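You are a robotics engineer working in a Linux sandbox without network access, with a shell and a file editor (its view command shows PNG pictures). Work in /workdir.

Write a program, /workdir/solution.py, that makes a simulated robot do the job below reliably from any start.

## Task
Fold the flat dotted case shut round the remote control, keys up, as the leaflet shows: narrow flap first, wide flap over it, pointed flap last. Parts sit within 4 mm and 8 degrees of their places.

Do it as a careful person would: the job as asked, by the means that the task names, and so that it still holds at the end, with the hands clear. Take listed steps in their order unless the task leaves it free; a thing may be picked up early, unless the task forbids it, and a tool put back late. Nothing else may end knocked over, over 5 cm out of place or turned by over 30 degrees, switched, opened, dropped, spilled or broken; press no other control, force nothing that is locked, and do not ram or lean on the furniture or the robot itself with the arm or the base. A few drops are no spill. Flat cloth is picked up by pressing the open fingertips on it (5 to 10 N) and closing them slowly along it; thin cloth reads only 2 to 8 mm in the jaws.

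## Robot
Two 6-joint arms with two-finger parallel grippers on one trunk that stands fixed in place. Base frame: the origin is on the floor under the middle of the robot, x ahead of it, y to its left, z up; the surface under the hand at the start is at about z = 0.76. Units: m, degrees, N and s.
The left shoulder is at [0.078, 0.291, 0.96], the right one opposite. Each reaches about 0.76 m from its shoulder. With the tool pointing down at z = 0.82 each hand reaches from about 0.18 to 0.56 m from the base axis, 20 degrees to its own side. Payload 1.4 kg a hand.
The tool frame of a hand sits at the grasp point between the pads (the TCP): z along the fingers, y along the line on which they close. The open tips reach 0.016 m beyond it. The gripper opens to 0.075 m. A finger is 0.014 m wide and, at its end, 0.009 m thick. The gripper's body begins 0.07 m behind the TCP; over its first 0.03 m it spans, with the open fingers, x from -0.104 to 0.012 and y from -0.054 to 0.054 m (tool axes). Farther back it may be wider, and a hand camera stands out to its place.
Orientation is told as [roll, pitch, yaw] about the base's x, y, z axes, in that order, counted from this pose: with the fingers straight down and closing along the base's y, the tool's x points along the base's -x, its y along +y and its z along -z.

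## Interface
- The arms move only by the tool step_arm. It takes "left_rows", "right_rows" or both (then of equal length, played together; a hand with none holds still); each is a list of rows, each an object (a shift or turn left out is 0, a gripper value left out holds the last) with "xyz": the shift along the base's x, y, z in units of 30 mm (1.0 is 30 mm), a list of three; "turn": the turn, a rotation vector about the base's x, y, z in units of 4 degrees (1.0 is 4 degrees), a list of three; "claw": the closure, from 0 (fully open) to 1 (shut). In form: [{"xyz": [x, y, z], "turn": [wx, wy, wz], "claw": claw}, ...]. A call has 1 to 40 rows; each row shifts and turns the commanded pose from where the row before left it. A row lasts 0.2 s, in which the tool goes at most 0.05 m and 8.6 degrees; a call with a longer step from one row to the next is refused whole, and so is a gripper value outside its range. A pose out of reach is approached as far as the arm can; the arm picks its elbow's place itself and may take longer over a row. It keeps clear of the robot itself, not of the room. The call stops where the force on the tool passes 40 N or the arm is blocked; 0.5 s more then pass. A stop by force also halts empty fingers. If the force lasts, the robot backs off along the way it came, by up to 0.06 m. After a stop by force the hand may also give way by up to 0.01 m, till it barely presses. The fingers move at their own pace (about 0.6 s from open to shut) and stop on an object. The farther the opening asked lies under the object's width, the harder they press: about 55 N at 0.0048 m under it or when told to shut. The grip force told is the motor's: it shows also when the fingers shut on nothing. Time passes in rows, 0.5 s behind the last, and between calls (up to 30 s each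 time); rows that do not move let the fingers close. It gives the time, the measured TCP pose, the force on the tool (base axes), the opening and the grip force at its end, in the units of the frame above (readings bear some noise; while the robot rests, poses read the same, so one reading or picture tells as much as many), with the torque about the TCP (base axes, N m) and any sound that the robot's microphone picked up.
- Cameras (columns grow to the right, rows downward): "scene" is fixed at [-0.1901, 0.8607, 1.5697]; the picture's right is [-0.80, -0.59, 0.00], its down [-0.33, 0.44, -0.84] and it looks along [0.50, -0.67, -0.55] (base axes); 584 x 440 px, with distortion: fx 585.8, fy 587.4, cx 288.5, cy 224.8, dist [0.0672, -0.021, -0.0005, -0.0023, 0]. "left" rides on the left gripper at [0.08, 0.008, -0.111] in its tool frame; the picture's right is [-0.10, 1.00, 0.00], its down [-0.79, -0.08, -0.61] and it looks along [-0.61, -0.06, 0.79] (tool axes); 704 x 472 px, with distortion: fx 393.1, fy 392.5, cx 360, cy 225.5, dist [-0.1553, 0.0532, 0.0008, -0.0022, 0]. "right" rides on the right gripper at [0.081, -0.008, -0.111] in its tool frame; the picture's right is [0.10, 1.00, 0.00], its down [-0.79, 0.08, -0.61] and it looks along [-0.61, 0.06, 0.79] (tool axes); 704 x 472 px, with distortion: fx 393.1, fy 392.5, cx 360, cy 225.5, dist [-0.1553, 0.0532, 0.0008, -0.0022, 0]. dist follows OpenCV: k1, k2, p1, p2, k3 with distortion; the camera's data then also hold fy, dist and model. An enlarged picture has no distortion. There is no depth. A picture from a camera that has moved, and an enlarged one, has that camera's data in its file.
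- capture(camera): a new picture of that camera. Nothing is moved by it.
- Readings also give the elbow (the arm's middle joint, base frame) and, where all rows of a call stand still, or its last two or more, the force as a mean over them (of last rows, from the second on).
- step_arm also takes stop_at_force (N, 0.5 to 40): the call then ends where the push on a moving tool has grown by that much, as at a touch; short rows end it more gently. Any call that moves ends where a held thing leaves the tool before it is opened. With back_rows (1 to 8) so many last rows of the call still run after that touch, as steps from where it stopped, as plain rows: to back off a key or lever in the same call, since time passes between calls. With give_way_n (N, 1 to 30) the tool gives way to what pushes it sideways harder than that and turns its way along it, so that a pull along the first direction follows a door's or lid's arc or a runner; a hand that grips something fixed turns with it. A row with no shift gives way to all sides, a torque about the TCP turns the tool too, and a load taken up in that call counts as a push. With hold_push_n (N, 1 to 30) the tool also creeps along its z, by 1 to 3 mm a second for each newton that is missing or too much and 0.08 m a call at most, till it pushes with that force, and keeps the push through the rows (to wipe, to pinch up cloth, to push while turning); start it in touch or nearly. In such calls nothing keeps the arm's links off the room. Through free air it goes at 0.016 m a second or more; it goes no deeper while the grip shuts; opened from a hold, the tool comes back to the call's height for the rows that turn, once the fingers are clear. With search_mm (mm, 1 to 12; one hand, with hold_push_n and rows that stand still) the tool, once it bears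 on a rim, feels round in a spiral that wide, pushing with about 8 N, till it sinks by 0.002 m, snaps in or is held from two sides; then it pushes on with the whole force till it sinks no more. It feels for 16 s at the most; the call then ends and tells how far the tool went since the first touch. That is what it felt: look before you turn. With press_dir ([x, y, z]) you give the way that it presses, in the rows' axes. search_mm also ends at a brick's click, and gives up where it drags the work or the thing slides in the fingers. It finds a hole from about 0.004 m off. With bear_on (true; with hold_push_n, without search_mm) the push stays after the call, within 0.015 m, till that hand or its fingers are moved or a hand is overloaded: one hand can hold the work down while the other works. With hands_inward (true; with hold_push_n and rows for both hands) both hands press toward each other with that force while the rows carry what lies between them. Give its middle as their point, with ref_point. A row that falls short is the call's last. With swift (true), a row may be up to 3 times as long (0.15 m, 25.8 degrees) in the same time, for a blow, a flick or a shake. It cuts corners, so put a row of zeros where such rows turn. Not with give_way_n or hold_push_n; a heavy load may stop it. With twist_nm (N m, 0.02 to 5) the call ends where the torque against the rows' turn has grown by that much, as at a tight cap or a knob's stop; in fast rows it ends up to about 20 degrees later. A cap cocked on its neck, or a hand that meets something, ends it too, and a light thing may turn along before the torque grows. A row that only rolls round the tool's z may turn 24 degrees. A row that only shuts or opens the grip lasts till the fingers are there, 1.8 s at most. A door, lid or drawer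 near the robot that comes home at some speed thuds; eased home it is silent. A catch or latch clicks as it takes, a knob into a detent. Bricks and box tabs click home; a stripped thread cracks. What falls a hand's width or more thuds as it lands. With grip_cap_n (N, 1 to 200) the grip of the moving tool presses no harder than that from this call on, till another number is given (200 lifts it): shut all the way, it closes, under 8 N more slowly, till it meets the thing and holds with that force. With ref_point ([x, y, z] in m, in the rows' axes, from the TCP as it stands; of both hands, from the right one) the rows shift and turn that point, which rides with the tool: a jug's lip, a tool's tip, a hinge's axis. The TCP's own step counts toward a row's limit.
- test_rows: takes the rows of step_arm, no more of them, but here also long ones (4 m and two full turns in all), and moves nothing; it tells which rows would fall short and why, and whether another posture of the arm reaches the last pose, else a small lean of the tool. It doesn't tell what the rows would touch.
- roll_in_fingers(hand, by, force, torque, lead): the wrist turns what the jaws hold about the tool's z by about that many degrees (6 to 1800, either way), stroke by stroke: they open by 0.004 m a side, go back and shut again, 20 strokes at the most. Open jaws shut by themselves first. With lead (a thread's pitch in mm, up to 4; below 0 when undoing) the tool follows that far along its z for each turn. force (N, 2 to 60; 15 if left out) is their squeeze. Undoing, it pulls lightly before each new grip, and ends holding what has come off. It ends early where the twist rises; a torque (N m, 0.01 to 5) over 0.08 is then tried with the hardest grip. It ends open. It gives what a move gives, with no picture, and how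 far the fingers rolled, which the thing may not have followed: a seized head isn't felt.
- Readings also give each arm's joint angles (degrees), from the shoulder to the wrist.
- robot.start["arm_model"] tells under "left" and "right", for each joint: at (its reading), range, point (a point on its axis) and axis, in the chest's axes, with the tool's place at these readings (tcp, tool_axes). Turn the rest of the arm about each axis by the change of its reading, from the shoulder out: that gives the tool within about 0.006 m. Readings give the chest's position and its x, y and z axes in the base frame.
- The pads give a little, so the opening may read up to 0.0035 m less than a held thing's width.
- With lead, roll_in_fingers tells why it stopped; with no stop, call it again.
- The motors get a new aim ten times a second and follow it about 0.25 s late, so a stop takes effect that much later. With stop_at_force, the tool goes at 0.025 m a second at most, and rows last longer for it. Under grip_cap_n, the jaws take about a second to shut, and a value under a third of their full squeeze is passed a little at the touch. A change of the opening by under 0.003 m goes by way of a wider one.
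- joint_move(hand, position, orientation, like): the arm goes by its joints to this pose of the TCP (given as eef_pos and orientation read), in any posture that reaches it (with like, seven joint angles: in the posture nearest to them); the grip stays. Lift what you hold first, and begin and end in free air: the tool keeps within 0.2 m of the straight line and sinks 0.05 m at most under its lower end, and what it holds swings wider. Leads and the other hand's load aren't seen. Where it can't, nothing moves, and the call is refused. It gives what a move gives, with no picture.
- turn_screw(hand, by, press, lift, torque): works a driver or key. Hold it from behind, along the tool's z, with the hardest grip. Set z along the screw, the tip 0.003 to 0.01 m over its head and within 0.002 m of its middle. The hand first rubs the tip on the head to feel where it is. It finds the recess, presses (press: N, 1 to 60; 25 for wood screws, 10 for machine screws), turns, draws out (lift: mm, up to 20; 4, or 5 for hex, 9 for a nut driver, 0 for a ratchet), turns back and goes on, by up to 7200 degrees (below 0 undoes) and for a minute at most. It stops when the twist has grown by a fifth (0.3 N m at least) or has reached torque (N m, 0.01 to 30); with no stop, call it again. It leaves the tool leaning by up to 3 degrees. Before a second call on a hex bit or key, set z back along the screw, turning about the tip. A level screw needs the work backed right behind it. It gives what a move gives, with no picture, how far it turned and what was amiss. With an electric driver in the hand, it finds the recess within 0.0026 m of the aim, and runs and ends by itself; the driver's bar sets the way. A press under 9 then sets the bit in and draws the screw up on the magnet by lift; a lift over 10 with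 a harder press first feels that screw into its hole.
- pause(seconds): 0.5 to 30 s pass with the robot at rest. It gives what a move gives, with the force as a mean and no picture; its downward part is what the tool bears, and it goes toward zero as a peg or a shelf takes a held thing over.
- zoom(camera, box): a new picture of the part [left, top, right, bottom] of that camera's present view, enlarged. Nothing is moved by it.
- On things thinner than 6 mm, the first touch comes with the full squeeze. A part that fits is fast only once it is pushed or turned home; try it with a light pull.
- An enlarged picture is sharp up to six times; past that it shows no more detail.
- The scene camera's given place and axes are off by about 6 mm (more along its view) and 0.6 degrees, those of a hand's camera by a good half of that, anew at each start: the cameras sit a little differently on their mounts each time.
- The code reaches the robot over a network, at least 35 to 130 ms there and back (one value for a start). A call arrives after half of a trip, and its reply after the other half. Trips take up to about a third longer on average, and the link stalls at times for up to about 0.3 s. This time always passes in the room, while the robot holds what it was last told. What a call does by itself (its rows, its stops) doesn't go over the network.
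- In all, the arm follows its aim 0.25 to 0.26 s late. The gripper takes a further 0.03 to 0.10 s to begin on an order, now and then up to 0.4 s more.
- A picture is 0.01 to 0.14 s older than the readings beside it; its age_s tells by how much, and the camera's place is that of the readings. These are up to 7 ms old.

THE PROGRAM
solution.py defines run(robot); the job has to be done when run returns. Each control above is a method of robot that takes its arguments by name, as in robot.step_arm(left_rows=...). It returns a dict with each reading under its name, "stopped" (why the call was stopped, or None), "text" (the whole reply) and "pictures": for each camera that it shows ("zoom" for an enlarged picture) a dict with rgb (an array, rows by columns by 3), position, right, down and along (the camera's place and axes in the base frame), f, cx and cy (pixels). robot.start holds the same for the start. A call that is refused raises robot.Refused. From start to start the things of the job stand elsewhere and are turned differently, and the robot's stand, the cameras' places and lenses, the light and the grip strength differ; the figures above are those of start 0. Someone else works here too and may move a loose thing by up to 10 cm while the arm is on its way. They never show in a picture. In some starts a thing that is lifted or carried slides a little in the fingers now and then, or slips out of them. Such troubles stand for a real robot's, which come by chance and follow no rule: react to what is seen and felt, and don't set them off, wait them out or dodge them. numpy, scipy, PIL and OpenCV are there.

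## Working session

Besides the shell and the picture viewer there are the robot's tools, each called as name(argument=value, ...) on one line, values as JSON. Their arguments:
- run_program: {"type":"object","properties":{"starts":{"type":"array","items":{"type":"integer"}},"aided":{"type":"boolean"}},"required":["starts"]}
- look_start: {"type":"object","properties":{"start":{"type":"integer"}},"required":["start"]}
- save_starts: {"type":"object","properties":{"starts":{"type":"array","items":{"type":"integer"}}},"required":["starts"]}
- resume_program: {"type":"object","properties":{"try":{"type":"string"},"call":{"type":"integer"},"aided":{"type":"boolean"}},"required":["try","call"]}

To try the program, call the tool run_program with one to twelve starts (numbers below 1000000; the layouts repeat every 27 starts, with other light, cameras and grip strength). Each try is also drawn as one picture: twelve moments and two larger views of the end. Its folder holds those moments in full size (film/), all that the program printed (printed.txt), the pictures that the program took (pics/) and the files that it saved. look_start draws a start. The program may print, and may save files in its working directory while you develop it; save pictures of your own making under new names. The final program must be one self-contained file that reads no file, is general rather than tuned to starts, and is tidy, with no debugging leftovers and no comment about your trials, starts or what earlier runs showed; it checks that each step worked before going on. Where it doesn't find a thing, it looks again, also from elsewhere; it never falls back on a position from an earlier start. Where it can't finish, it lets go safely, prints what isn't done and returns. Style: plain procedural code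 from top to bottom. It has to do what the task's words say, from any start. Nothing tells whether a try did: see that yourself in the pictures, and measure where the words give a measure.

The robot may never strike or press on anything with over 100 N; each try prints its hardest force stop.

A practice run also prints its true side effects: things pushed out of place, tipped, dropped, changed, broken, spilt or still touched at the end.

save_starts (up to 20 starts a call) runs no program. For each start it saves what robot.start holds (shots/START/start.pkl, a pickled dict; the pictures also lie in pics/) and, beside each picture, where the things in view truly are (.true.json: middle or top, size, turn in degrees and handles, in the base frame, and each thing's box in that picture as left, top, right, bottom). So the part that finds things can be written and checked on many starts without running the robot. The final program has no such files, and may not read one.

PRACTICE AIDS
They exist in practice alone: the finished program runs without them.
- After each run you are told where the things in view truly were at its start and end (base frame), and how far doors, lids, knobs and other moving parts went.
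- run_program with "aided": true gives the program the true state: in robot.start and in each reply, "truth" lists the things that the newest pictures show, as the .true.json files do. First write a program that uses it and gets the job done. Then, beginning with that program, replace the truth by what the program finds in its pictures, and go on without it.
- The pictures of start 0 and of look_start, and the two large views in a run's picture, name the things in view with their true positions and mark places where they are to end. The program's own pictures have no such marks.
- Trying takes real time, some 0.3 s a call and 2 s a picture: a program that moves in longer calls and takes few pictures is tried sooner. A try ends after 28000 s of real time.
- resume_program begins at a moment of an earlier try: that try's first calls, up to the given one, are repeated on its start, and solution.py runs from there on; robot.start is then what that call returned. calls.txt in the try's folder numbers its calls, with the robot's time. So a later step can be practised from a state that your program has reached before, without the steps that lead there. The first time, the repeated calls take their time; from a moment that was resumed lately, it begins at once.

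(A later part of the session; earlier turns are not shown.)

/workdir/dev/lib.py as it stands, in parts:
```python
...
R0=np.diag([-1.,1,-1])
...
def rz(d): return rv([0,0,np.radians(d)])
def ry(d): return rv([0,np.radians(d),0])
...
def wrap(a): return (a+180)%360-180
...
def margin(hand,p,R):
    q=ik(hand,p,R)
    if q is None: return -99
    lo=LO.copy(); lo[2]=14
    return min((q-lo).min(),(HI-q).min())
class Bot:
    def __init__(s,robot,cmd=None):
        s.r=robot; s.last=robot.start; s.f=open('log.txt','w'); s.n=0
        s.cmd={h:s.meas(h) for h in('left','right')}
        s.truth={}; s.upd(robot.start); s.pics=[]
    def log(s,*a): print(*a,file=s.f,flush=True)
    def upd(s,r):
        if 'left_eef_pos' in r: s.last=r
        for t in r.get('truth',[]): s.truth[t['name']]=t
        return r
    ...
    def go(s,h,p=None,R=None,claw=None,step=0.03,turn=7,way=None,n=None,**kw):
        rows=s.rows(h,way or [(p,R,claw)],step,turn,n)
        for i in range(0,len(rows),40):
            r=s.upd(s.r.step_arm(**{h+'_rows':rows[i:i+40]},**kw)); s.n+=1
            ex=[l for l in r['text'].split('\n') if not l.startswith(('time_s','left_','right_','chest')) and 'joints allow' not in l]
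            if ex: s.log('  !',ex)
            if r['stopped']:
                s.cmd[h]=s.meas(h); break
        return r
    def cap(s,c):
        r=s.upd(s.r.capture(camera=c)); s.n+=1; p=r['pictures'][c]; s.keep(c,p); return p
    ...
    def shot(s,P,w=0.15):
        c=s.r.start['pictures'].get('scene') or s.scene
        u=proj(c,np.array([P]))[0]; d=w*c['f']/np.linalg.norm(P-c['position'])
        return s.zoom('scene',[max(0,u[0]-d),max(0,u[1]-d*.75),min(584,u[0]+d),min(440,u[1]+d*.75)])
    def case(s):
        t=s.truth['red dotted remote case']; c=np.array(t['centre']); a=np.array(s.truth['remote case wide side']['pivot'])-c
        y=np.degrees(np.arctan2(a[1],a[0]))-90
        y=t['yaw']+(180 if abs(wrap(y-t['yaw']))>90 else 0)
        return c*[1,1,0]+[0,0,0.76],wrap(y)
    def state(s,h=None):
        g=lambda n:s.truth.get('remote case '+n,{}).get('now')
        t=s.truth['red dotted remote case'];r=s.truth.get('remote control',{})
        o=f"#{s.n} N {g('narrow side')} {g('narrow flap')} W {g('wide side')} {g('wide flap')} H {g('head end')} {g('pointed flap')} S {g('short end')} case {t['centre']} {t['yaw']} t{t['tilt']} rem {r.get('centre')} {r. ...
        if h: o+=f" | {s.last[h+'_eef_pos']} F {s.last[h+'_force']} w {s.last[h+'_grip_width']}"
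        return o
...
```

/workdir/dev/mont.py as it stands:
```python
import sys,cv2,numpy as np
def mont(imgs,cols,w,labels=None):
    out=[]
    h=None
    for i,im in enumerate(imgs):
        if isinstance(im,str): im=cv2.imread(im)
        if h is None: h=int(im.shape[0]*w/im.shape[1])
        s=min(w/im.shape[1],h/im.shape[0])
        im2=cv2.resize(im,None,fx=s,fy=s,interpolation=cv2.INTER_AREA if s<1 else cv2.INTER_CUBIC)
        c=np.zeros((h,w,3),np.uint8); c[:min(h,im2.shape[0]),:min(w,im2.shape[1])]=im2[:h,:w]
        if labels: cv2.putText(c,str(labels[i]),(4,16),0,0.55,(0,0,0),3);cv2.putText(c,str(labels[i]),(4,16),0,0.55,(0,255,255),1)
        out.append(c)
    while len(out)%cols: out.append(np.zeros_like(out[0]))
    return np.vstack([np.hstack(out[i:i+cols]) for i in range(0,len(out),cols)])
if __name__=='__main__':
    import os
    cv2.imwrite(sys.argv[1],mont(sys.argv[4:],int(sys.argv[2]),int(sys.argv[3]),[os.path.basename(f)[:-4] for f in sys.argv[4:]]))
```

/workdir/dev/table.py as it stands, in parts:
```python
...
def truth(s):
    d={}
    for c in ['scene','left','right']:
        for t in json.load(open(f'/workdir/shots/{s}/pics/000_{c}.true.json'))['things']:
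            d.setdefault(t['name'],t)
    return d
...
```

```bash
cd /workdir; d=$(ls -d runs/* | tail -1); cat $d/log.txt | cut -c1-300; python3 dev/mont.py pics/a.png 4 480 $(ls $d/pics/*.png | grep -v /000_)
```

```text
[0.312 0.081 0.76 ] -116.0
[ 19.7852  59.168   61.2574  45.0901 103.9418  43.0048]
#4 N 13.8 14.0 W 13.7 14.0 H 13.9 14.0 S 14.0 case [0.312, 0.081, 0.762] -116.0 t0 rem [0.551, -0.135, 0.769] 65.0 t0 | [0.5528, -0.1346, 0.7876] F [-1.2, -1.4, 1.3] w 0.075
#6 N 13.8 14.0 W 13.7 14.0 H 13.9 14.0 S 14.0 case [0.312, 0.081, 0.762] -116.0 t0 rem [0.552, -0.133, 0.769] 65.0 t0 | [0.552, -0.135, 0.7843] F [-1.5, -0.3, 0.8] w 0.0454
#7 N 13.8 14.0 W 13.7 14.0 H 13.9 14.0 S 14.0 case [0.312, 0.081, 0.762] -116.0 t0 rem [0.545, -0.136, 0.819] 65.0 t2 | [0.5468, -0.1372, 0.8356] F [-1.9, -0.1, -2.0] w 0.0454
#8 N 13.8 14.0 W 13.7 14.0 H 13.9 14.0 S 14.0 case [0.312, 0.081, 0.762] -116.0 t0 rem [0.307, 0.081, 0.837] 154.0 t2 | [0.3115, 0.0779, 0.8533] F [0.0, 1.1, -1.2] w 0.0454
#10 N 13.8 14.0 W 13.7 14.0 H 13.9 14.0 S 14.0 case [0.312, 0.081, 0.762] -116.0 t0 rem [0.309, 0.084, 0.787] 154.0 t2 | [0.3128, 0.0809, 0.8038] F [-0.2, 0.2, -0.2] w 0.0454
#11 N 13.8 14.0 W 13.7 14.0 H 13.9 14.0 S 14.0 case [0.312, 0.081, 0.762] -116.0 t0 rem [0.309, 0.081, 0.785] 154.0 t2 | [0.3141, 0.077, 0.8014] F [0.2, 0.0, -0.7] w 0.0454
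#12 N 13.8 14.0 W 13.7 14.0 H 13.9 14.0 S 14.0 case [0.312, 0.081, 0.762] -116.0 t0 rem [0.311, 0.08, 0.785] 154.0 t2 | [0.3161, 0.0759, 0.8013] F [-0.9, 0.3, -1.2] w 0.0454
#13 N 13.8 14.0 W 13.7 14.0 H 13.9 14.0 S 14.0 case [0.312, 0.081, 0.762] -116.0 t0 rem [0.313, 0.083, 0.772] 154.0 t2 | [0.3183, 0.0789, 0.7885] F [0.0, 0.7, 0.5] w 0.0454
#15 N 13.8 14.0 W 13.6 14.0 H 13.9 14.0 S 14.0 case [0.312, 0.081, 0.762] -116.0 t0 rem [0.314, 0.083, 0.772] 154.0 t0 | [0.3185, 0.0788, 0.7876] F [-0.3, -0.7, 0.4] w 0.0563
#16 N 13.8 14.0 W 13.6 14.0 H 13.9 14.0 S 14.0 case [0.312, 0.081, 0.762] -116.0 t0 rem [0.314, 0.083, 0.772] 154.0 t0 | [0.317, 0.0757, 0.8771] F [0.5, 1.1, 0.0] w 0.0563
#18 N 13.8 14.0 W 13.6 14.0 H 13.9 14.0 S 14.0 case [0.312, 0.081, 0.762] -116.0 t0 rem [0.314, 0.083, 0.772] 154.0 t0 | [0.2797, -0.2992, 0.9481] F [-0.2, 0.2, -0.7] w 0.0563
-0.105 #22 N 6.6 12.9 W 13.6 13.9 H 13.9 14.0 S 14.0 case [0.312, 0.081, 0.762] -116.0 t0 rem [0.314, 0.083, 0.772] 154.0 t0 | [0.2154, 0.1261, 0.786] F [-1.3, 1.1, 0.2] w 0.0001
-0.095 #23 N 5.2 14.2 W 13.0 13.9 H 13.9 14.0 S 14.0 case [0.313, 0.081, 0.762] -116.0 t0 rem [0.315, 0.083, 0.772] 153.0 t0 | [0.2222, 0.1236, 0.7861] F [-0.5, 0.6, 0.2] w 0.0001
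-0.085 #24 N 0.5 21.1 W 8.5 13.9 H 13.0 14.0 S 14.0 case [0.32, 0.077, 0.762] -117.0 t0 rem [0.322, 0.079, 0.772] 153.0 t0 | [0.2301, 0.1202, 0.786] F [-1.4, 0.4, -0.4] w 0.0001
-0.075 #25 N -0.0 22.2 W 7.5 13.9 H 12.7 13.9 S 14.0 case [0.329, 0.073, 0.762] -117.0 t0 rem [0.331, 0.075, 0.772] 153.0 t0 | [0.2393, 0.1156, 0.7861] F [-0.7, 1.1, 0.1] w 0.0001
-0.065 #26 N 0.0 22.9 W 4.2 13.8 H 11.8 13.9 S 14.0 case [0.337, 0.069, 0.762] -117.0 t0 rem [0.339, 0.071, 0.772] 153.0 t0 | [0.2477, 0.1114, 0.7873] F [-1.6, 0.9, -0.5] w 0.0001
-0.055 #27 N 0.0 23.0 W 2.7 13.8 H 11.5 13.9 S 14.0 case [0.346, 0.065, 0.762] -117.0 t0 rem [0.348, 0.067, 0.772] 153.0 t0 | [0.2566, 0.1072, 0.7871] F [-0.7, 0.8, -0.6] w 0.0001
-0.045 #28 N -0.0 23.2 W 0.7 13.8 H 11.2 13.9 S 14.0 case [0.355, 0.06, 0.762] -116.0 t0 rem [0.357, 0.062, 0.772] 154.0 t0 | [0.2653, 0.1018, 0.7875] F [-1.3, 1.1, 1.1] w 0.0001
-0.035 #29 N -0.0 22.6 W 0.0 13.3 H 9.8 13.9 S 14.0 case [0.365, 0.055, 0.762] -116.0 t0 rem [0.367, 0.057, 0.772] 154.0 t0 | [0.275, 0.0971, 0.7873] F [-2.4, 0.7, 0.6] w 0.0001
#31 N -0.0 19.1 W 0.0 13.3 H 9.8 13.9 S 14.0 case [0.365, 0.055, 0.762] -116.0 t0 rem [0.367, 0.057, 0.772] 154.0 t0 | [0.2089, 0.1315, 0.7846] F [1.1, -0.5, 0.3] w 0.0001
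```

View /workdir/pics/a.png

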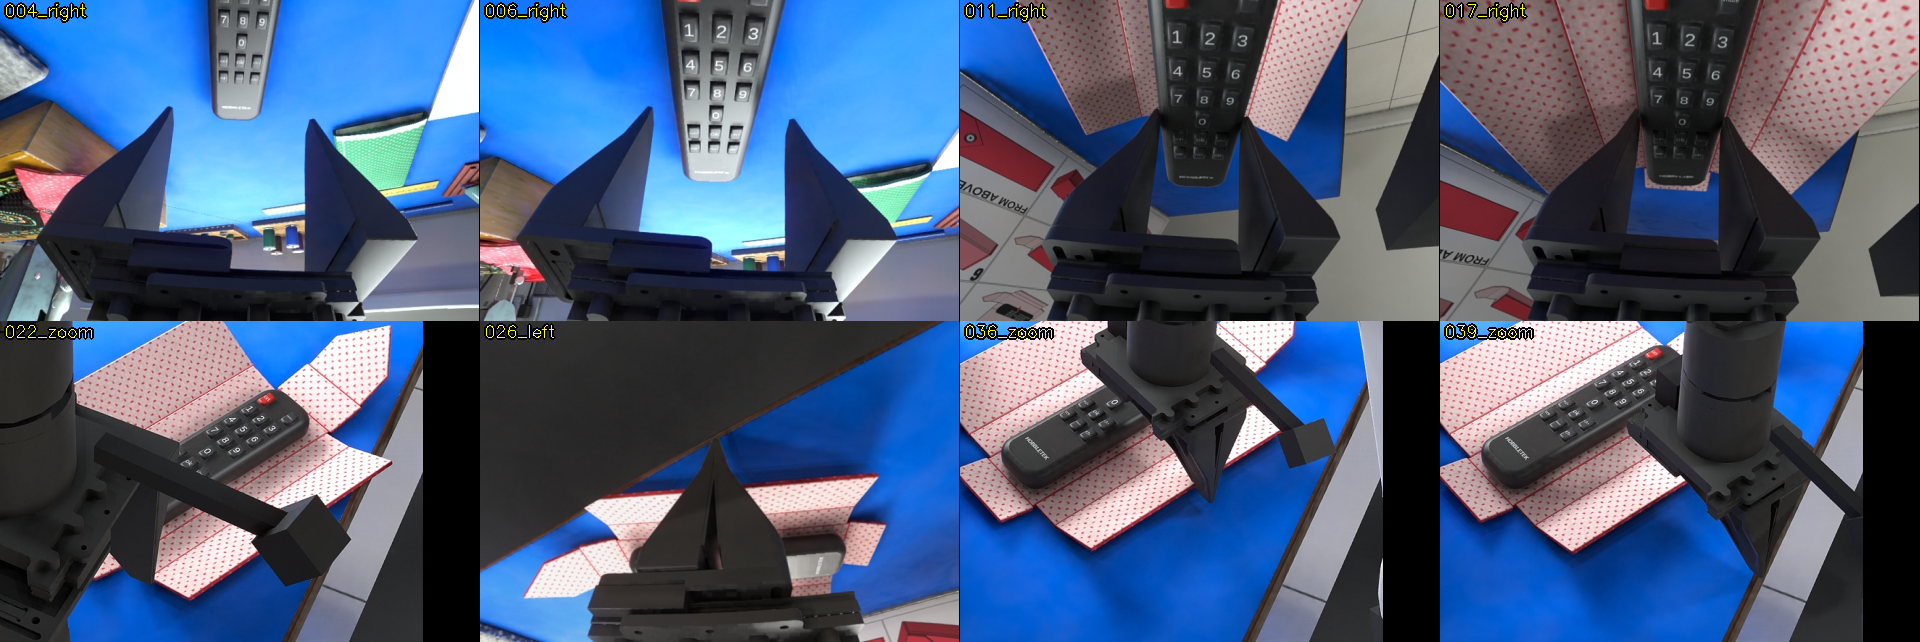

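```bash
cd /workdir; python3 - <<'E'
import re
s=open('dev/lib.py').read()
s=s.replace("s.r=robot; s.last=robot.start; s.f=open('log.txt','w'); s.n=0","s.r=robot; s.last=robot.start; s.f=open('log.txt','w'); s.n=0; s.truth={}\n        if 'scene' not in robot.start.get('pictures',{}): s.upd(robot.pause(seconds=0.5)); s.scene=s.cap('scene')")
s=s.replace("s.truth={}; s.upd(robot.start); s.pics=[]","s.upd(robot.start)")
s=s.replace("c=s.r.start['pictures'].get('scene') or s.scene","c=s.r.start.get('pictures',{}).get('scene') or s.scene")
s=s.replace("""case {t['centre']} {t['yaw']} t{t['tilt']} rem {r.get('centre')} {r.get('yaw')} t{r.get('tilt')}\"""","""c {mm(t['centre'])} {t['yaw']:.0f} t{t['tilt']} r {mm(r.get('centre',[0]))} {r.get('yaw',0):.0f} t{r.get('tilt')}\"""")
s=s.replace("""f" | {s.last[h+'_eef_pos']} F {s.last[h+'_force']} w {s.last[h+'_grip_width']}\"""","""f" | {mm(s.last[h+'_eef_pos'])} F {mm(s.last[h+'_force'],1)} w {s.last[h+'_grip_width']*1000:.0f}\"""")
s+="\ndef mm(v,k=1000): return ','.join(f'{x*k:.0f}' for x in v)\n"
open('dev/lib.py','w').write(s)
E
cat > solution.py <<'E'
import sys; sys.path.insert(0,'/workdir/dev')
from lib import *
def run(robot):
    b=Bot(robot)
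    C,cy=b.case(); b.log(C,cy)
    M=rz(cy); W=lambda u,v,z:C+M@[u,v,z]
    R=rz(cy+90)@ry(-35)@R0
    T=lambda u,v,z:W(u,v,z)-0.016*R[:,2]+0.007*R[:,0]
    b.go('left',T(0,-0.115,0.1),R,1)
    b.go('left',T(0,-0.11,0.008),step=0.015); b.log(b.state('left'))
    b.go('left',T(0,-0.085,0.008),step=0.01); b.log(b.state('left'))
    for a in np.arange(15,96,10):
        r=0.052; v,z=-0.027-r*np.cos(np.radians(a)),0.002+r*np.sin(np.radians(a))
        b.go('left',T(0,v,z),step=0.005); b.log(a,b.state('left'))
    b.shot(C)
    b.go('left',T(0,-0.08,0.05),step=0.01); b.log(b.state('left'))
    b.go('left',n=20); b.log(b.state('left'))
    b.shot(C)
E
```

```text
(no output)
```

resume_program(try="runs/007_start4", call=18, aided=true)

```text
start 4: the program ran to its end; ended at 47 s after 18 calls; force stops 0; side effects: none; picture: runs/008_start4/film.png
truly, at the start (base frame, m): red dotted remote case middle [0.312, 0.081, 0.762], turned -116.0 degrees; remote control middle [0.551, -0.135, 0.769], turned 65.0 degrees; remote case narrow flap middle [0.249, 0.112, 0.778], turned to 14.0 degrees (shut 90.0, open 0.0); remote case narrow side middle [0.277, 0.098, 0.765], turned to 13.8 degrees (shut 90.0, open 0.0); remote case wide flap middle [0.382, 0.047, 0.781], turned to 14.0 degrees (shut 90.0, open 0.0); remote case wide side middle [0.348, 0.064, 0.765], turned to 13.7 degrees (shut 90.0, open 0.0); remote case short end middle [0.358, 0.177, 0.765], turned to 14.0 degrees (shut 90.0, open 0.0); yellow striped lining middle [0.38, -0.48, 0.78]; pressing board middle [0.376, -0.476, 0.768], turned -90.0 degrees; remote case head end middle [0.264, -0.016, 0.765], turned to 13.9 degrees (shut 90.0, open 0.0); remote case pointed flap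 middle [0.248, -0.049, 0.781], turned to 14.0 degrees (shut 90.0, open 0.0); leaflet middle [0.627, 0.232, 0.893], turned -92.0 degrees; presser foot middle [0.661, -0.44, 0.896], slid to 0.0022 (shut 0.0, open 0.011); red dotted remote cover middle [0.659, -0.399, 0.831]; sewing machine middle [0.663, -0.597, 0.913], turned to -0.0 degrees (shut 0.0, open 48.0)
truly, at the end (base frame, m): red dotted remote case middle [0.312, 0.081, 0.762], turned -116.0 degrees; remote control middle [0.313, 0.083, 0.772], turned 154.0 degrees; remote case narrow flap middle [0.249, 0.112, 0.778], turned to 14.0 degrees (shut 90.0, open 0.0); remote case short end middle [0.358, 0.177, 0.765], turned to 14.0 degrees (shut 90.0, open 0.0); remote case narrow side middle [0.277, 0.098, 0.765], turned to 13.8 degrees (shut 90.0, open 0.0); yellow striped lining middle [0.38, -0.48, 0.78]; pressing board middle [0.376, -0.476, 0.768], turned -90.0 degrees; remote case wide side middle [0.348, 0.064, 0.765], turned to 13.6 degrees (shut 90.0, open 0.0); remote case wide flap middle [0.382, 0.047, 0.781], turned to 14.0 degrees (shut 90.0, open 0.0); remote case pointed flap middle [0.248, -0.049, 0.781], turned to 14.0 degrees (shut 90.0, open 0.0); remote case head end middle [0.264, -0.016, 0.765], turned to 13.9 degrees (shut 90.0, open 0.0); leaflet middle [0.627, 0.232, 0.893], turned -92.0 degrees; red dotted remote cover middle [0.659, -0.399, 0.831]; presser foot middle [0.661, -0.44, 0.896], slid to 0.0022 (shut 0.0, open 0.011)
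truly, parts that move: remote case narrow flap turns from 90 (shut) to 0 (open) degrees: 14 at the start, 14 to 14 on the way, 14 at the end; remote case narrow side turns from 90 (shut) to 0 (open) degrees: 13.8 at the start, 13.8 to 13.8 on the way, 13.8 at the end; remote case wide flap turns from 90 (shut) to 0 (open) degrees: 14 at the start, 14 to 14 on the way, 14 at the end; remote case wide side turns from 90 (shut) to 0 (open) degrees: 13.7 at the start, 13.6 to 13.7 on the way, 13.6 at the end; remote case short end turns from 90 (shut) to 0 (open) degrees: 14 at the start, 14 to 14 on the way, 14 at the end; remote case head end turns from 90 (shut) to 0 (open) degrees: 13.9 at the start, 13.9 to 13.9 on the way, 13.9 at the end; remote case pointed flap turns from 90 (shut) to 0 (open) degrees: 14 at the start, 14 to 14 on the way, 14 at the end; presser foot slides from 0 (shut) to 11 (open) mm: 2.2 at the start, 2.2 to 2.2 on the way, 2.2 at the end
```

```bash
cd /workdir; d=$(ls -d runs/* | tail -1); echo $d; cat $d/log.txt | cut -c1-300; python3 dev/mont.py pics/a.png 2 480 $(ls $d/pics/*zoom.png | tail -2)
```

```text
runs/008_start4
[0.312 0.081 0.76 ] -116.0
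  ! ["left hand out of reach, approached as far as the arm can: row 5 (row 5: the arm would meet the robot's body; short by 0.026 m and 5.0 degrees)"]
  ! ["left hand out of reach, approached as far as the arm can: row 1 (row 1: the arm would meet the robot's body; short by 0.013 m and 0.0 degrees)"]
#3 N 13.8 14.0 W 13.6 14.0 H 13.9 14.0 S 14.0 c 312,81,762 -116 t0 r 313,83,772 154 t0 | 226,254,931 F 0,1,0 w 0
#4 N 13.8 14.0 W 13.6 14.0 H 13.9 14.0 S 14.0 c 312,81,762 -116 t0 r 313,83,772 154 t0 | 244,244,928 F -1,0,-2 w 0
15 #5 N 13.8 14.0 W 13.6 14.0 H 13.9 14.0 S 14.0 c 312,81,762 -116 t0 r 313,83,772 154 t0 | 253,241,936 F -0,1,-1 w 0
25 #6 N 13.8 14.0 W 13.6 14.0 H 13.9 14.0 S 14.0 c 312,81,762 -116 t0 r 313,83,772 154 t0 | 255,239,944 F -1,-0,-0 w 0
35 #7 N 13.8 14.0 W 13.6 14.0 H 13.9 14.0 S 14.0 c 312,81,762 -116 t0 r 313,83,772 154 t0 | 259,237,952 F -1,0,-1 w 0
45 #8 N 13.8 14.0 W 13.6 14.0 H 13.9 14.0 S 14.0 c 312,81,762 -116 t0 r 313,83,772 154 t0 | 266,234,960 F -1,1,-0 w 0
55 #9 N 13.8 14.0 W 13.6 14.0 H 13.9 14.0 S 14.0 c 312,81,762 -116 t0 r 313,83,772 154 t0 | 271,232,965 F -1,0,-0 w 0
65 #10 N 13.8 14.0 W 13.6 14.0 H 13.9 14.0 S 14.0 c 312,81,762 -116 t0 r 313,83,772 154 t0 | 278,228,970 F 0,0,-1 w 0
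75 #11 N 13.8 14.0 W 13.6 14.0 H 13.9 14.0 S 14.0 c 312,81,762 -116 t0 r 313,83,772 154 t0 | 285,225,973 F -1,1,-1 w 0
85 #12 N 13.8 14.0 W 13.6 14.0 H 13.9 14.0 S 14.0 c 312,81,762 -116 t0 r 313,83,772 154 t0 | 294,221,975 F 1,0,-0 w 0
95 #13 N 13.8 14.0 W 13.6 14.0 H 13.9 14.0 S 14.0 c 312,81,762 -116 t0 r 313,83,772 154 t0 | 300,217,976 F -1,0,0 w 0
#15 N 13.8 14.0 W 13.6 14.0 H 13.9 14.0 S 14.0 c 312,81,762 -116 t0 r 313,83,772 154 t0 | 254,239,973 F 0,-1,0 w 0
#16 N 13.8 14.0 W 13.6 14.0 H 13.9 14.0 S 14.0 c 312,81,762 -116 t0 r 313,83,772 154 t0 | 254,239,973 F 1,-1,1 w 0
```

View /workdir/pics/a.png

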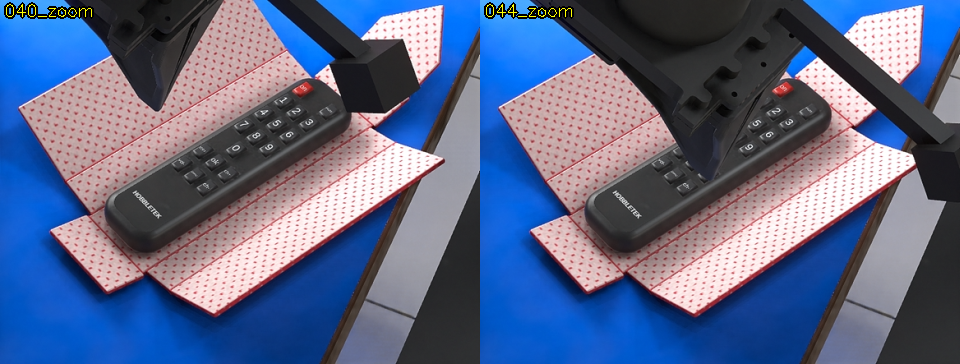

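```bash
cd /workdir; python3 - <<'E'
s=open('dev/lib.py').read()
s=s.replace("            if r['stopped']:\n","            if 'out of reach' in r['text']: raise SystemExit\n            if r['stopped']:\n")
s+='''
def best_tilt(hand,poses,tilts=range(0,60,5),need=8):
    for t in tilts:
        if min(margin(hand,p,rz(y)@ry(-t)@R0) for p,y in poses)>need: return t
def put_remote(b):
    rem=b.truth['remote control']; P=np.array(rem['centre']); P[2]=0.778
    C,cy=b.case(); Q=C+[0,0,0.023]
    opts=[(best_tilt('right',[(P,y),(Q,y2),(P+[0,0,.07],y),(Q+[0,0,.07],y2)]),y,y2) for y in(wrap(rem['yaw']-90),wrap(rem['yaw']+90)) for y2 in (cy,wrap(cy+180))]
    t,y,y2=min(o for o in opts if o[0] is not None); b.log(t,y,y2)
    R=rz(y)@ry(-t)@R0
    b.go('right',P+[0,0,0.07],R); b.go('right',P,step=0.015)
    b.go('right',claw=1,n=6,grip_cap_n=20); b.go('right',P+[0,0,0.07],step=0.015)
    R=rz(y2)@ry(-t)@R0
    b.go('right',Q+[0,0,0.07],R); b.go('right',Q+[0,0,0.012],step=0.015)
    for i in range(3):
        e=C-np.array(b.truth['remote control']['centre']); e[2]=0; Q=Q+e
        R=rz(wrap(2*(cy+90-b.truth['remote control']['yaw']))/2)@R
        b.go('right',Q+[0,0,0.012-0.006*i],R)
    b.go('right',Q+[0,0,-0.003],step=0.005)
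    b.go('right',claw=0.25,n=3); b.go('right',Q+[0,0,0.1],step=0.015)
    b.go('right',[0.28,-0.3,0.95],R0); b.log(b.state('right'))
'''
open('dev/lib.py','w').write(s)
E
cat > solution.py <<'E'
import sys; sys.path.insert(0,'/workdir/dev')
from lib import *
def run(robot):
    b=Bot(robot)
    b.go('left',[0.3,0.35,0.98])
    put_remote(b)
    C,cy=b.case(); b.log(C,cy)
    M=rz(cy); W=lambda u,v,z:C+M@[u,v,z]
    R=rz(cy+90)@ry(-30)@R0
    T=lambda u,v,z:W(u,v,z)-0.016*R[:,2]+0.007*R[:,0]
    b.go('left',T(0,-0.115,0.1),R,1)
    b.go('left',T(0,-0.11,0.006),step=0.015); b.log(b.state('left'))
    b.go('left',T(0,-0.085,0.006),step=0.01); b.log(b.state('left'))
    for a in np.arange(15,96,10):
        r=0.052; v,z=-0.027-r*np.cos(np.radians(a)),0.002+r*np.sin(np.radians(a))
        b.go('left',T(0,v,z),step=0.005); b.log(a,b.state('left'))
    b.shot(C)
    b.go('left',T(0,-0.08,0.05),step=0.01); b.log(b.state('left'))
    b.go('left',n=20); b.log(b.state('left'))
    b.shot(C)
E
```

```text
(no output)
```

run_program(starts=[18], aided=true)

```text
start 18: the program ran to its end; ended at 24 s after 13 calls; force stops 0; side effects: none; picture: runs/009_start18/film.png
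truly, at the start (base frame, m): red dotted remote case middle [0.453, 0.07, 0.762], turned -70.0 degrees; remote control middle [0.563, -0.105, 0.769], turned -93.0 degrees; remote case narrow flap middle [0.388, 0.046, 0.778], turned to 14.0 degrees (shut 90.0, open 0.0); remote case short end middle [0.416, 0.17, 0.765], turned to 14.0 degrees (shut 90.0, open 0.0); remote case narrow side middle [0.417, 0.057, 0.765], turned to 13.8 degrees (shut 90.0, open 0.0); remote case wide side middle [0.491, 0.084, 0.765], turned to 13.7 degrees (shut 90.0, open 0.0); remote case pointed flap middle [0.503, -0.066, 0.781], turned to 14.0 degrees (shut 90.0, open 0.0); remote case wide flap middle [0.526, 0.097, 0.781], turned to 14.0 degrees (shut 90.0, open 0.0); remote case head end middle [0.49, -0.032, 0.765], turned to 13.9 degrees (shut 90.0, open 0.0); leaflet middle [0.674, 0.233, 0.893], turned -91.0 degrees
truly, at the end (base frame, m): red dotted remote case middle [0.451, 0.07, 0.762], turned -71.0 degrees; remote control middle [0.452, 0.071, 0.786], turned 18.0 degrees; remote case pointed flap middle [0.474, 0.006, 0.786], turned to 105.0 degrees (shut 90.0, open 0.0); remote case narrow side middle [0.415, 0.057, 0.764], turned to 13.4 degrees (shut 90.0, open 0.0); remote case narrow flap middle [0.386, 0.047, 0.777], turned to 13.8 degrees (shut 90.0, open 0.0); remote case wide side middle [0.49, 0.083, 0.765], turned to 12.4 degrees (shut 90.0, open 0.0); remote case wide flap middle [0.525, 0.096, 0.78], turned to 13.7 degrees (shut 90.0, open 0.0); remote case head end middle [0.482, -0.017, 0.777], turned to 92.2 degrees (shut 90.0, open 0.0); remote case short end middle [0.416, 0.171, 0.765], turned to 14.0 degrees (shut 90.0, open 0.0); leaflet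 middle [0.674, 0.233, 0.893], turned -91.0 degrees
truly, parts that move: remote case narrow flap turns from 90 (shut) to 0 (open) degrees: 14 at the start, 13.8 to 14 on the way, 13.8 at the end; remote case short end turns from 90 (shut) to 0 (open) degrees: 14 at the start, 14 to 14 on the way, 14 at the end; remote case narrow side turns from 90 (shut) to 0 (open) degrees: 13.8 at the start, 13.4 to 13.8 on the way, 13.4 at the end; remote case wide side turns from 90 (shut) to 0 (open) degrees: 13.7 at the start, 12.4 to 13.7 on the way, 12.4 at the end; remote case pointed flap turns from 90 (shut) to 0 (open) degrees: 14 at the start, 14 to 105 on the way, 105 at the end; remote case wide flap turns from 90 (shut) to 0 (open) degrees: 14 at the start, 13.7 to 14 on the way, 13.7 at the end; remote case head end turns from 90 (shut) to 0 (open) degrees: 13.9 at the start, 13.9 to 92.2 on the way, 92.2 at the end; thread tension nut turns from 0 (shut) to 240 (open) degrees: 120 at the start, 120 to 120 on the way, 120 at the end
```

```bash
cd /workdir; d=$(ls -d runs/* | tail -1); echo $d; cat $d/log.txt | cut -c1-300; python3 dev/mont.py pics/a.png 2 480 $(ls $d/pics/*zoom.png | tail -2)
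```

```text
runs/009_start18
25 -3.0 110.0
  ! ["right hand out of reach, approached as far as the arm can: row 6 (row 6: the arm can't take that pose from this posture; short by 0.005 m and 0.0 degrees)"]ls: cannot access 'runs/009_start18/pics/*zoom.png': No such file or directory
Traceback (most recent call last):
  File "/workdir/dev/mont.py", line 17, in <module>
    cv2.imwrite(sys.argv[1],mont(sys.argv[4:],int(sys.argv[2]),int(sys.argv[3]),[os.path.basename(f)[:-4] for f in sys.argv[4:]]))
                            ~~~~^^^^^^^^^^^^^^^^^^^^^^^^^^^^^^^^^^^^^^^^^^^^^^^^^^^^^^^^^^^^^^^^^^^^^^^^^^^^^^^^^^^^^^^^^^^^^^^^^
  File "/workdir/dev/mont.py", line 14, in mont
    return np.vstack([np.hstack(out[i:i+cols]) for i in range(0,len(out),cols)])
           ~~~~~~~~~^^^^^^^^^^^^^^^^^^^^^^^^^^^^^^^^^^^^^^^^^^^^^^^^^^^^^^^^^^^^
ValueError: need at least one array to concatenate
```

View /workdir/pics/a.png

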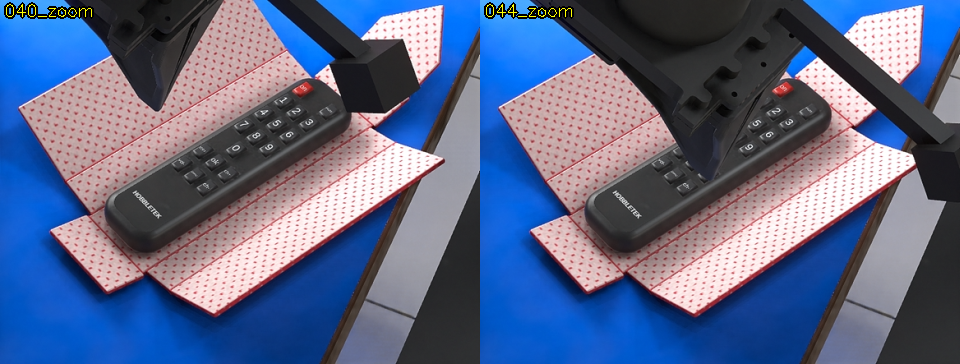

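View /workdir/runs/009_start18/film.png

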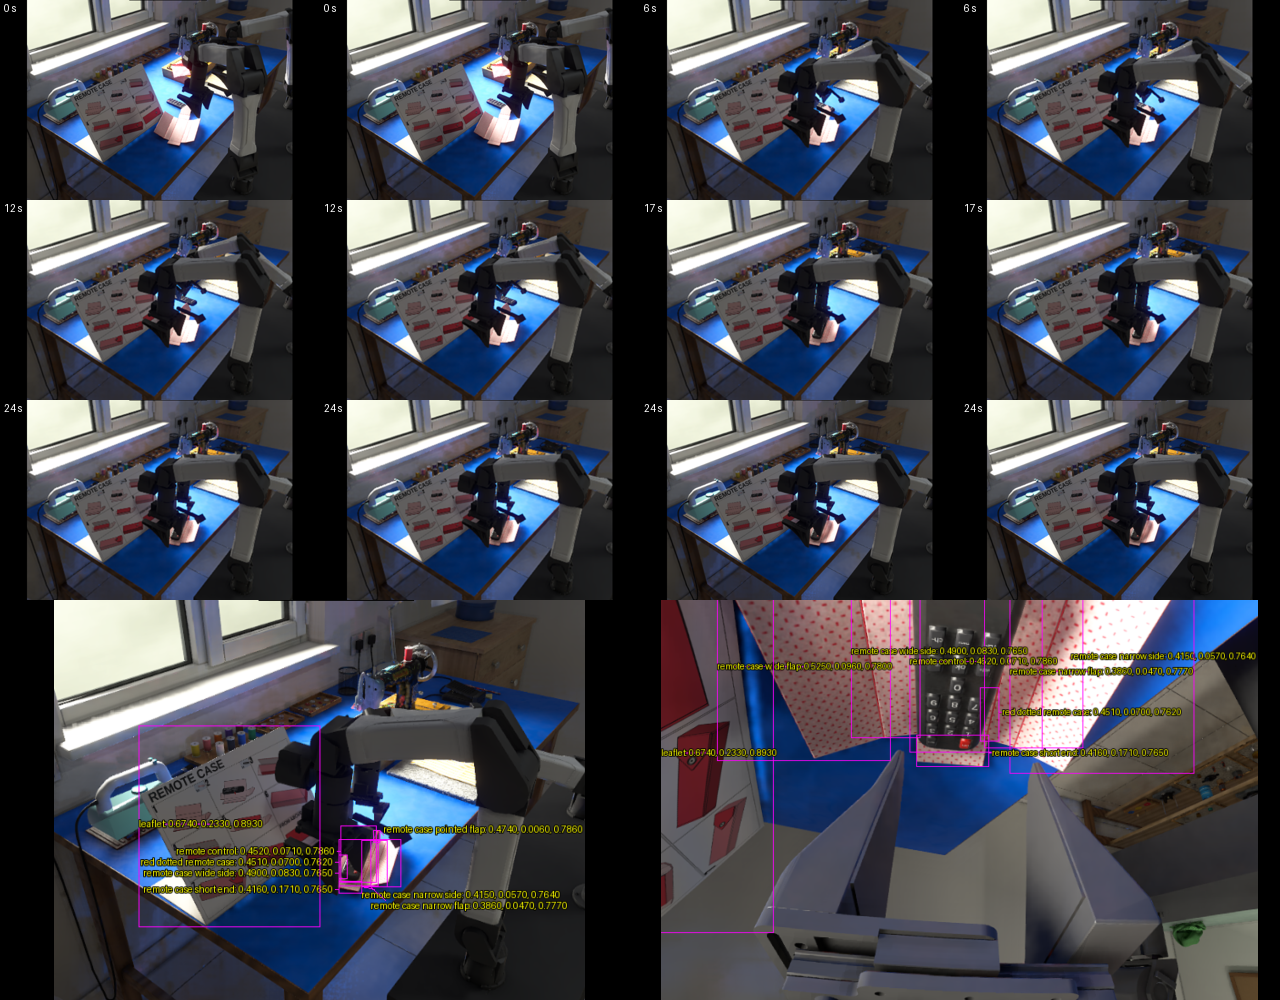

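```bash
cd /workdir; cat runs/009_start18/calls.txt
```

```text
1 2.2 s step_arm
2 4.8 s step_arm
3 6.4 s step_arm
4 10.1 s step_arm
5 11.7 s step_arm
6 15.7 s step_arm
7 17.2 s step_arm
8 18.0 s step_arm
9 19.3 s step_arm
10 20.0 s step_arm
11 20.8 s step_arm
12 22.1 s step_arm
13 23.9 s step_arm
```

```bash
cd /workdir; sed -i "s/            if 'out of reach' in r\['text'\]: raise SystemExit/            if getattr(s,'verbose',0): s.log(s.state(h),s.last[h+'_joint angles'] if s.verbose>1 else '')\n            if 'out of reach' in r['text']: raise SystemExit/" dev/lib.py; sed -i 's/    put_remote(b)/    b.verbose=2; put_remote(b); b.verbose=0/' solution.py; sed -i 's/(Q+\[0,0,.07\],y2)\]),y,y2)/(Q+[0,0,.1],y2)],need=12),y,y2)/' dev/lib.py
```

```text
(no output)
```

run_program(starts=[18], aided=true)

```text
start 18: the program ran to its end; ended at 49 s after 30 calls; force stops 0; side effects: none; picture: runs/010_start18/film.png
truly, at the start (base frame, m): red dotted remote case middle [0.453, 0.07, 0.762], turned -70.0 degrees; remote control middle [0.563, -0.105, 0.769], turned -93.0 degrees; remote case narrow flap middle [0.388, 0.046, 0.778], turned to 14.0 degrees (shut 90.0, open 0.0); remote case short end middle [0.416, 0.17, 0.765], turned to 14.0 degrees (shut 90.0, open 0.0); remote case narrow side middle [0.417, 0.057, 0.765], turned to 13.8 degrees (shut 90.0, open 0.0); remote case wide side middle [0.491, 0.084, 0.765], turned to 13.7 degrees (shut 90.0, open 0.0); remote case pointed flap middle [0.503, -0.066, 0.781], turned to 14.0 degrees (shut 90.0, open 0.0); remote case wide flap middle [0.526, 0.097, 0.781], turned to 14.0 degrees (shut 90.0, open 0.0); remote case head end middle [0.49, -0.032, 0.765], turned to 13.9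 degrees (shut 90.0, open 0.0); leaflet middle [0.674, 0.233, 0.893], turned -91.0 degrees
truly, at the end (base frame, m): red dotted remote case middle [0.443, 0.064, 0.762], turned -76.0 degrees; remote control middle [0.427, 0.05, 0.772], turned 38.0 degrees; remote case narrow flap middle [0.373, 0.046, 0.763], turned to 3.1 degrees (shut 90.0, open 0.0); remote case narrow side middle [0.406, 0.054, 0.762], turned to -1.5 degrees (shut 90.0, open 0.0); remote case pointed flap middle [0.468, -0.03, 0.796], turned to 105.0 degrees (shut 90.0, open 0.0); remote case head end middle [0.469, -0.038, 0.772], turned to 40.4 degrees (shut 90.0, open 0.0); remote case wide side middle [0.483, 0.074, 0.763], turned to 4.4 degrees (shut 90.0, open 0.0); remote case short end middle [0.417, 0.167, 0.765], turned to 14.0 degrees (shut 90.0, open 0.0); remote case wide flap middle [0.521, 0.084, 0.772], turned to 14.1 degrees (shut 90.0, open 0.0); yellow striped lining middle [0.478, -0.518, 0.78]; pressing board middle [0.473, -0.514, 0.768], turned -91.0 degrees; leaflet middle [0.674, 0.233, 0.893], turned -91.0 degrees
truly, parts that move: remote case narrow flap turns from 90 (shut) to 0 (open) degrees: 14 at the start, 3.1 to 14 on the way, 3.1 at the end; remote case short end turns from 90 (shut) to 0 (open) degrees: 14 at the start, 14 to 14 on the way, 14 at the end; remote case narrow side turns from 90 (shut) to 0 (open) degrees: 13.8 at the start, -1.5 to 13.8 on the way, -1.5 at the end; remote case wide side turns from 90 (shut) to 0 (open) degrees: 13.7 at the start, 4.4 to 13.7 on the way, 4.4 at the end; remote case pointed flap turns from 90 (shut) to 0 (open) degrees: 14 at the start, 14 to 105 on the way, 105 at the end; remote case wide flap turns from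 90 (shut) to 0 (open) degrees: 14 at the start, 13.8 to 14.1 on the way, 14.1 at the end; remote case head end turns from 90 (shut) to 0 (open) degrees: 13.9 at the start, 13.9 to 41.9 on the way, 40.4 at the end; thread tension nut turns from 0 (shut) to 240 (open) degrees: 120 at the start, 120 to 120 on the way, 120 at the end
```

```bash
cd /workdir; d=$(ls -d runs/* | tail -1); echo $d; cat $d/log.txt | cut -c1-300
```

```text
runs/010_start18
35 -3.0 110.0
#2 N 13.8 14.0 W 13.7 14.0 H 13.9 14.0 S 14.0 c 453,70,762 -70 t0 r 563,-105,769 -93 t0 | 560,-102,853 F 0,1,-0 w 75 [24.4, 43.8, 0.0, 76.9, 27.1, 105.0, 23.0]
#3 N 13.8 14.0 W 13.7 14.0 H 13.9 14.0 S 14.0 c 453,70,762 -70 t0 r 563,-105,769 -93 t0 | 565,-102,785 F 0,-0,0 w 75 [24.2, 50.6, 0.0, 81.3, 15.3, 105.0, 22.8]
#4 N 13.8 14.0 W 13.7 14.0 H 13.9 14.0 S 14.0 c 453,70,762 -70 t0 r 564,-103,768 -93 t0 | 565,-102,784 F -0,1,1 w 46 [24.2, 50.8, 0.0, 81.5, 14.9, 105.1, 22.5]
#5 N 13.8 14.0 W 13.6 14.0 H 22.4 29.0 S 14.0 c 453,70,762 -70 t0 r 553,-108,816 -93 t3 | 556,-107,832 F -0,-0,-2 w 46 [24.2, 45.8, 0.0, 77.4, 26.9, 105.1, 22.5]
#6 N 13.7 13.9 W 13.1 13.9 H 29.0 101.6 S 14.0 c 452,70,762 -71 t0 r 454,60,835 19 t3 | 454,67,852 F 1,1,0 w 46 [37.1, 61.1, 0.0, 42.8, 64.4, 57.6, -68.8]
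#7 N 13.6 13.9 W 13.1 13.9 H 38.2 105.0 S 14.0 c 452,70,762 -71 t0 r 456,73,802 18 t21 | 457,78,817 F 2,0,4 w 46 [37.2, 62.1, 0.0, 49.8, 54.0, 55.3, -68.9]
#8 N 13.6 13.9 W 13.1 13.9 H 38.3 105.0 S 14.0 c 452,70,762 -71 t0 r 456,73,802 19 t21 | 457,78,817 F 0,1,4 w 46 [37.2, 62.2, 0.0, 49.8, 54.3, 55.1, -70.7]
#9 N 13.6 13.9 W 13.0 13.9 H 40.7 105.0 S 14.0 c 452,70,762 -71 t0 r 454,75,801 21 t20 | 455,80,816 F 1,1,7 w 46 [37.3, 61.9, 0.0, 50.7, 53.7, 54.3, -72.1]
#10 N 13.6 13.9 W 13.0 13.8 H 41.2 105.0 S 14.0 c 452,70,762 -71 t0 r 454,76,801 21 t20 | 455,79,815 F 1,3,8 w 46 [37.1, 59.9, 0.0, 54.9, 50.1, 54.1, -72.4]
#11 N 13.6 13.9 W 13.0 13.8 H 41.4 105.0 S 14.0 c 452,70,762 -71 t0 r 454,76,801 21 t20 | 455,79,815 F 1,1,9 w 46 [37.1, 59.9, 0.0, 55.1, 49.9, 53.9, -72.4]
#12 N 13.5 13.8 W 12.9 13.8 H 41.9 105.0 S 14.0 c 452,70,762 -71 t0 r 444,69,799 22 t56 | 447,66,789 F 0,1,0 w 56 [37.0, 61.3, 0.0, 57.4, 49.8, 55.8, -72.4]
#13 N -1.5 3.1 W 4.4 14.1 H 40.4 105.0 S 14.0 c 443,64,762 -76 t0 r 427,50,772 38 t0 | 442,60,874 F -0,-0,-0 w 56 [36.9, 58.7, 0.0, 42.7, 69.6, 55.8, -72.4]
#14 N -1.5 3.1 W 4.4 14.1 H 40.4 105.0 S 14.0 c 443,64,762 -76 t0 r 427,50,772 38 t0 | 280,-298,951 F 0,-0,-1 w 56 [0.3, -1.4, 0.0, 112.5, 68.9, 89.7, -0.3]
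#14 N -1.5 3.1 W 4.4 14.1 H 40.4 105.0 S 14.0 c 443,64,762 -76 t0 r 427,50,772 38 t0 | 280,-298,951 F 0,-0,-1 w 56
[0.443 0.064 0.76 ] -76.0
#16 N -1.5 3.1 W 4.4 14.1 H 40.4 105.0 S 14.0 c 443,64,762 -76 t0 r 427,50,772 38 t0 | 324,31,780 F -1,0,1 w 0
#17 N -1.5 3.1 W 4.4 14.1 H 40.4 105.0 S 14.0 c 443,64,762 -76 t0 r 427,50,772 38 t0 | 344,43,780 F -1,0,0 w 0
15 #18 N -1.5 3.1 W 4.4 14.1 H 40.4 105.0 S 14.0 c 443,64,762 -76 t0 r 427,50,772 38 t0 | 353,44,785 F 0,-0,-0 w 0
25 #19 N -1.5 3.1 W 4.4 14.1 H 40.4 105.0 S 14.0 c 443,64,762 -76 t0 r 427,50,772 38 t0 | 354,47,789 F 0,-1,-1 w 0
35 #20 N -1.5 3.1 W 4.4 14.1 H 40.4 105.0 S 14.0 c 443,64,762 -76 t0 r 427,50,772 38 t0 | 359,47,798 F -0,-0,-2 w 0
45 #21 N -1.5 3.1 W 4.4 14.1 H 40.4 105.0 S 14.0 c 443,64,762 -76 t0 r 427,50,772 38 t0 | 365,47,804 F -0,-1,-1 w 0
55 #22 N -1.5 3.1 W 4.4 14.1 H 40.4 105.0 S 14.0 c 443,64,762 -76 t0 r 427,50,772 38 t0 | 372,49,810 F 0,-0,-0 w 0
65 #23 N -1.5 3.1 W 4.4 14.1 H 40.4 105.0 S 14.0 c 443,64,762 -76 t0 r 427,50,772 38 t0 | 380,51,816 F -0,0,-0 w 0
75 #24 N -1.5 3.1 W 4.4 14.1 H 40.4 105.0 S 14.0 c 443,64,762 -76 t0 r 427,50,772 38 t0 | 388,54,820 F 0,1,-0 w 0
85 #25 N -1.5 3.1 W 4.4 14.1 H 40.4 105.0 S 14.0 c 443,64,762 -76 t0 r 427,50,772 38 t0 | 397,54,825 F -0,0,-0 w 0
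95 #26 N -1.5 3.1 W 4.4 14.1 H 40.4 105.0 S 14.0 c 443,64,762 -76 t0 r 427,50,772 38 t0 | 407,55,827 F -1,0,0 w 0
#28 N -1.5 3.1 W 4.4 14.1 H 40.4 105.0 S 14.0 c 443,64,762 -76 t0 r 427,50,772 38 t0 | 353,42,818 F 1,-0,0 w 0
#29 N -1.5 3.1 W 4.4 14.1 H 40.4 105.0 S 14.0 c 443,64,762 -76 t0 r 427,50,772 38 t0 | 353,42,818 F 1,-0,-0 w 0
```

```bash
cd /workdir; sed -i 's/b.verbose=2; put_remote(b); b.verbose=0/put_remote(b)/' solution.py
```

```text
(no output)
```

run_program(starts=[5], aided=true)

```text
start 5: the program ran to its end; ended at 48 s after 30 calls; force stops 0; side effects: none; picture: runs/011_start5/film.png
truly, at the start (base frame, m): red dotted remote case middle [0.431, 0.105, 0.762], turned -68.0 degrees; remote control middle [0.583, -0.108, 0.769], turned -17.0 degrees; remote case short end middle [0.391, 0.203, 0.765], turned to 14.0 degrees (shut 90.0, open 0.0); remote case narrow flap middle [0.367, 0.078, 0.778], turned to 14.0 degrees (shut 90.0, open 0.0); remote case narrow side middle [0.395, 0.09, 0.765], turned to 13.8 degrees (shut 90.0, open 0.0); remote case wide side middle [0.468, 0.12, 0.765], turned to 13.7 degrees (shut 90.0, open 0.0); remote case wide flap middle [0.503, 0.134, 0.781], turned to 14.0 degrees (shut 90.0, open 0.0); yellow striped lining middle [0.483, -0.409, 0.78]; pressing board middle [0.479, -0.406, 0.768], turned -90.0 degrees; remote case head end middle [0.472, 0.004, 0.765], turned to 13.9 degrees (shut 90.0, open 0.0); remote case pointed flap middle [0.486, -0.03, 0.781], turned to 14.0 degrees (shut 90.0, open 0.0); leaflet middle [0.719, 0.235, 0.893], turned -89.0 degrees
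truly, at the end (base frame, m): red dotted remote case middle [0.437, 0.107, 0.762], turned -68.0 degrees; remote control middle [0.435, 0.11, 0.772], turned 21.0 degrees; remote case narrow flap middle [0.382, 0.085, 0.782], turned to 65.7 degrees (shut 90.0, open 0.0); remote case narrow side middle [0.401, 0.092, 0.762], turned to -0.4 degrees (shut 90.0, open 0.0); remote case wide side middle [0.475, 0.122, 0.762], turned to 1.3 degrees (shut 90.0, open 0.0); remote case short end middle [0.398, 0.206, 0.765], turned to 13.9 degrees (shut 90.0, open 0.0); remote case head end middle [0.477, 0.006, 0.765], turned to 12.5 degrees (shut 90.0, open 0.0); remote case pointed flap middle [0.491, -0.029, 0.779], turned to 13.8 degrees (shut 90.0, open 0.0); remote case wide flap middle [0.512, 0.137, 0.769], turned to 13.8 degrees (shut 90.0, open 0.0); yellow striped lining middle [0.483, -0.409, 0.78]; pressing board middle [0.479, -0.406, 0.768], turned -90.0 degrees; leaflet middle [0.719, 0.235, 0.893], turned -89.0 degrees
truly, parts that move: remote case short end turns from 90 (shut) to 0 (open) degrees: 14 at the start, 13.9 to 14 on the way, 13.9 at the end; remote case narrow flap turns from 90 (shut) to 0 (open) degrees: 14 at the start, 13.9 to 101.1 on the way, 65.7 at the end; remote case narrow side turns from 90 (shut) to 0 (open) degrees: 13.8 at the start, -0.4 to 13.8 on the way, -0.4 at the end; remote case wide side turns from 90 (shut) to 0 (open) degrees: 13.7 at the start, 1.3 to 13.7 on the way, 1.3 at the end; remote case wide flap turns from 90 (shut) to 0 (open) degrees: 14 at the start, 13.8 to 14.1 on the way, 13.8 at the end; remote case head end turns from 90 (shut) to 0 (open) degrees: 13.9 at the start, 12.5 to 13.9 on the way, 12.5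 at the end; remote case pointed flap turns from 90 (shut) to 0 (open) degrees: 14 at the start, 13.8 to 14 on the way, 13.8 at the end; presser foot slides from 0 (shut) to 11 (open) mm: 2.2 at the start, 2.2 to 2.2 on the way, 2.2 at the end
```

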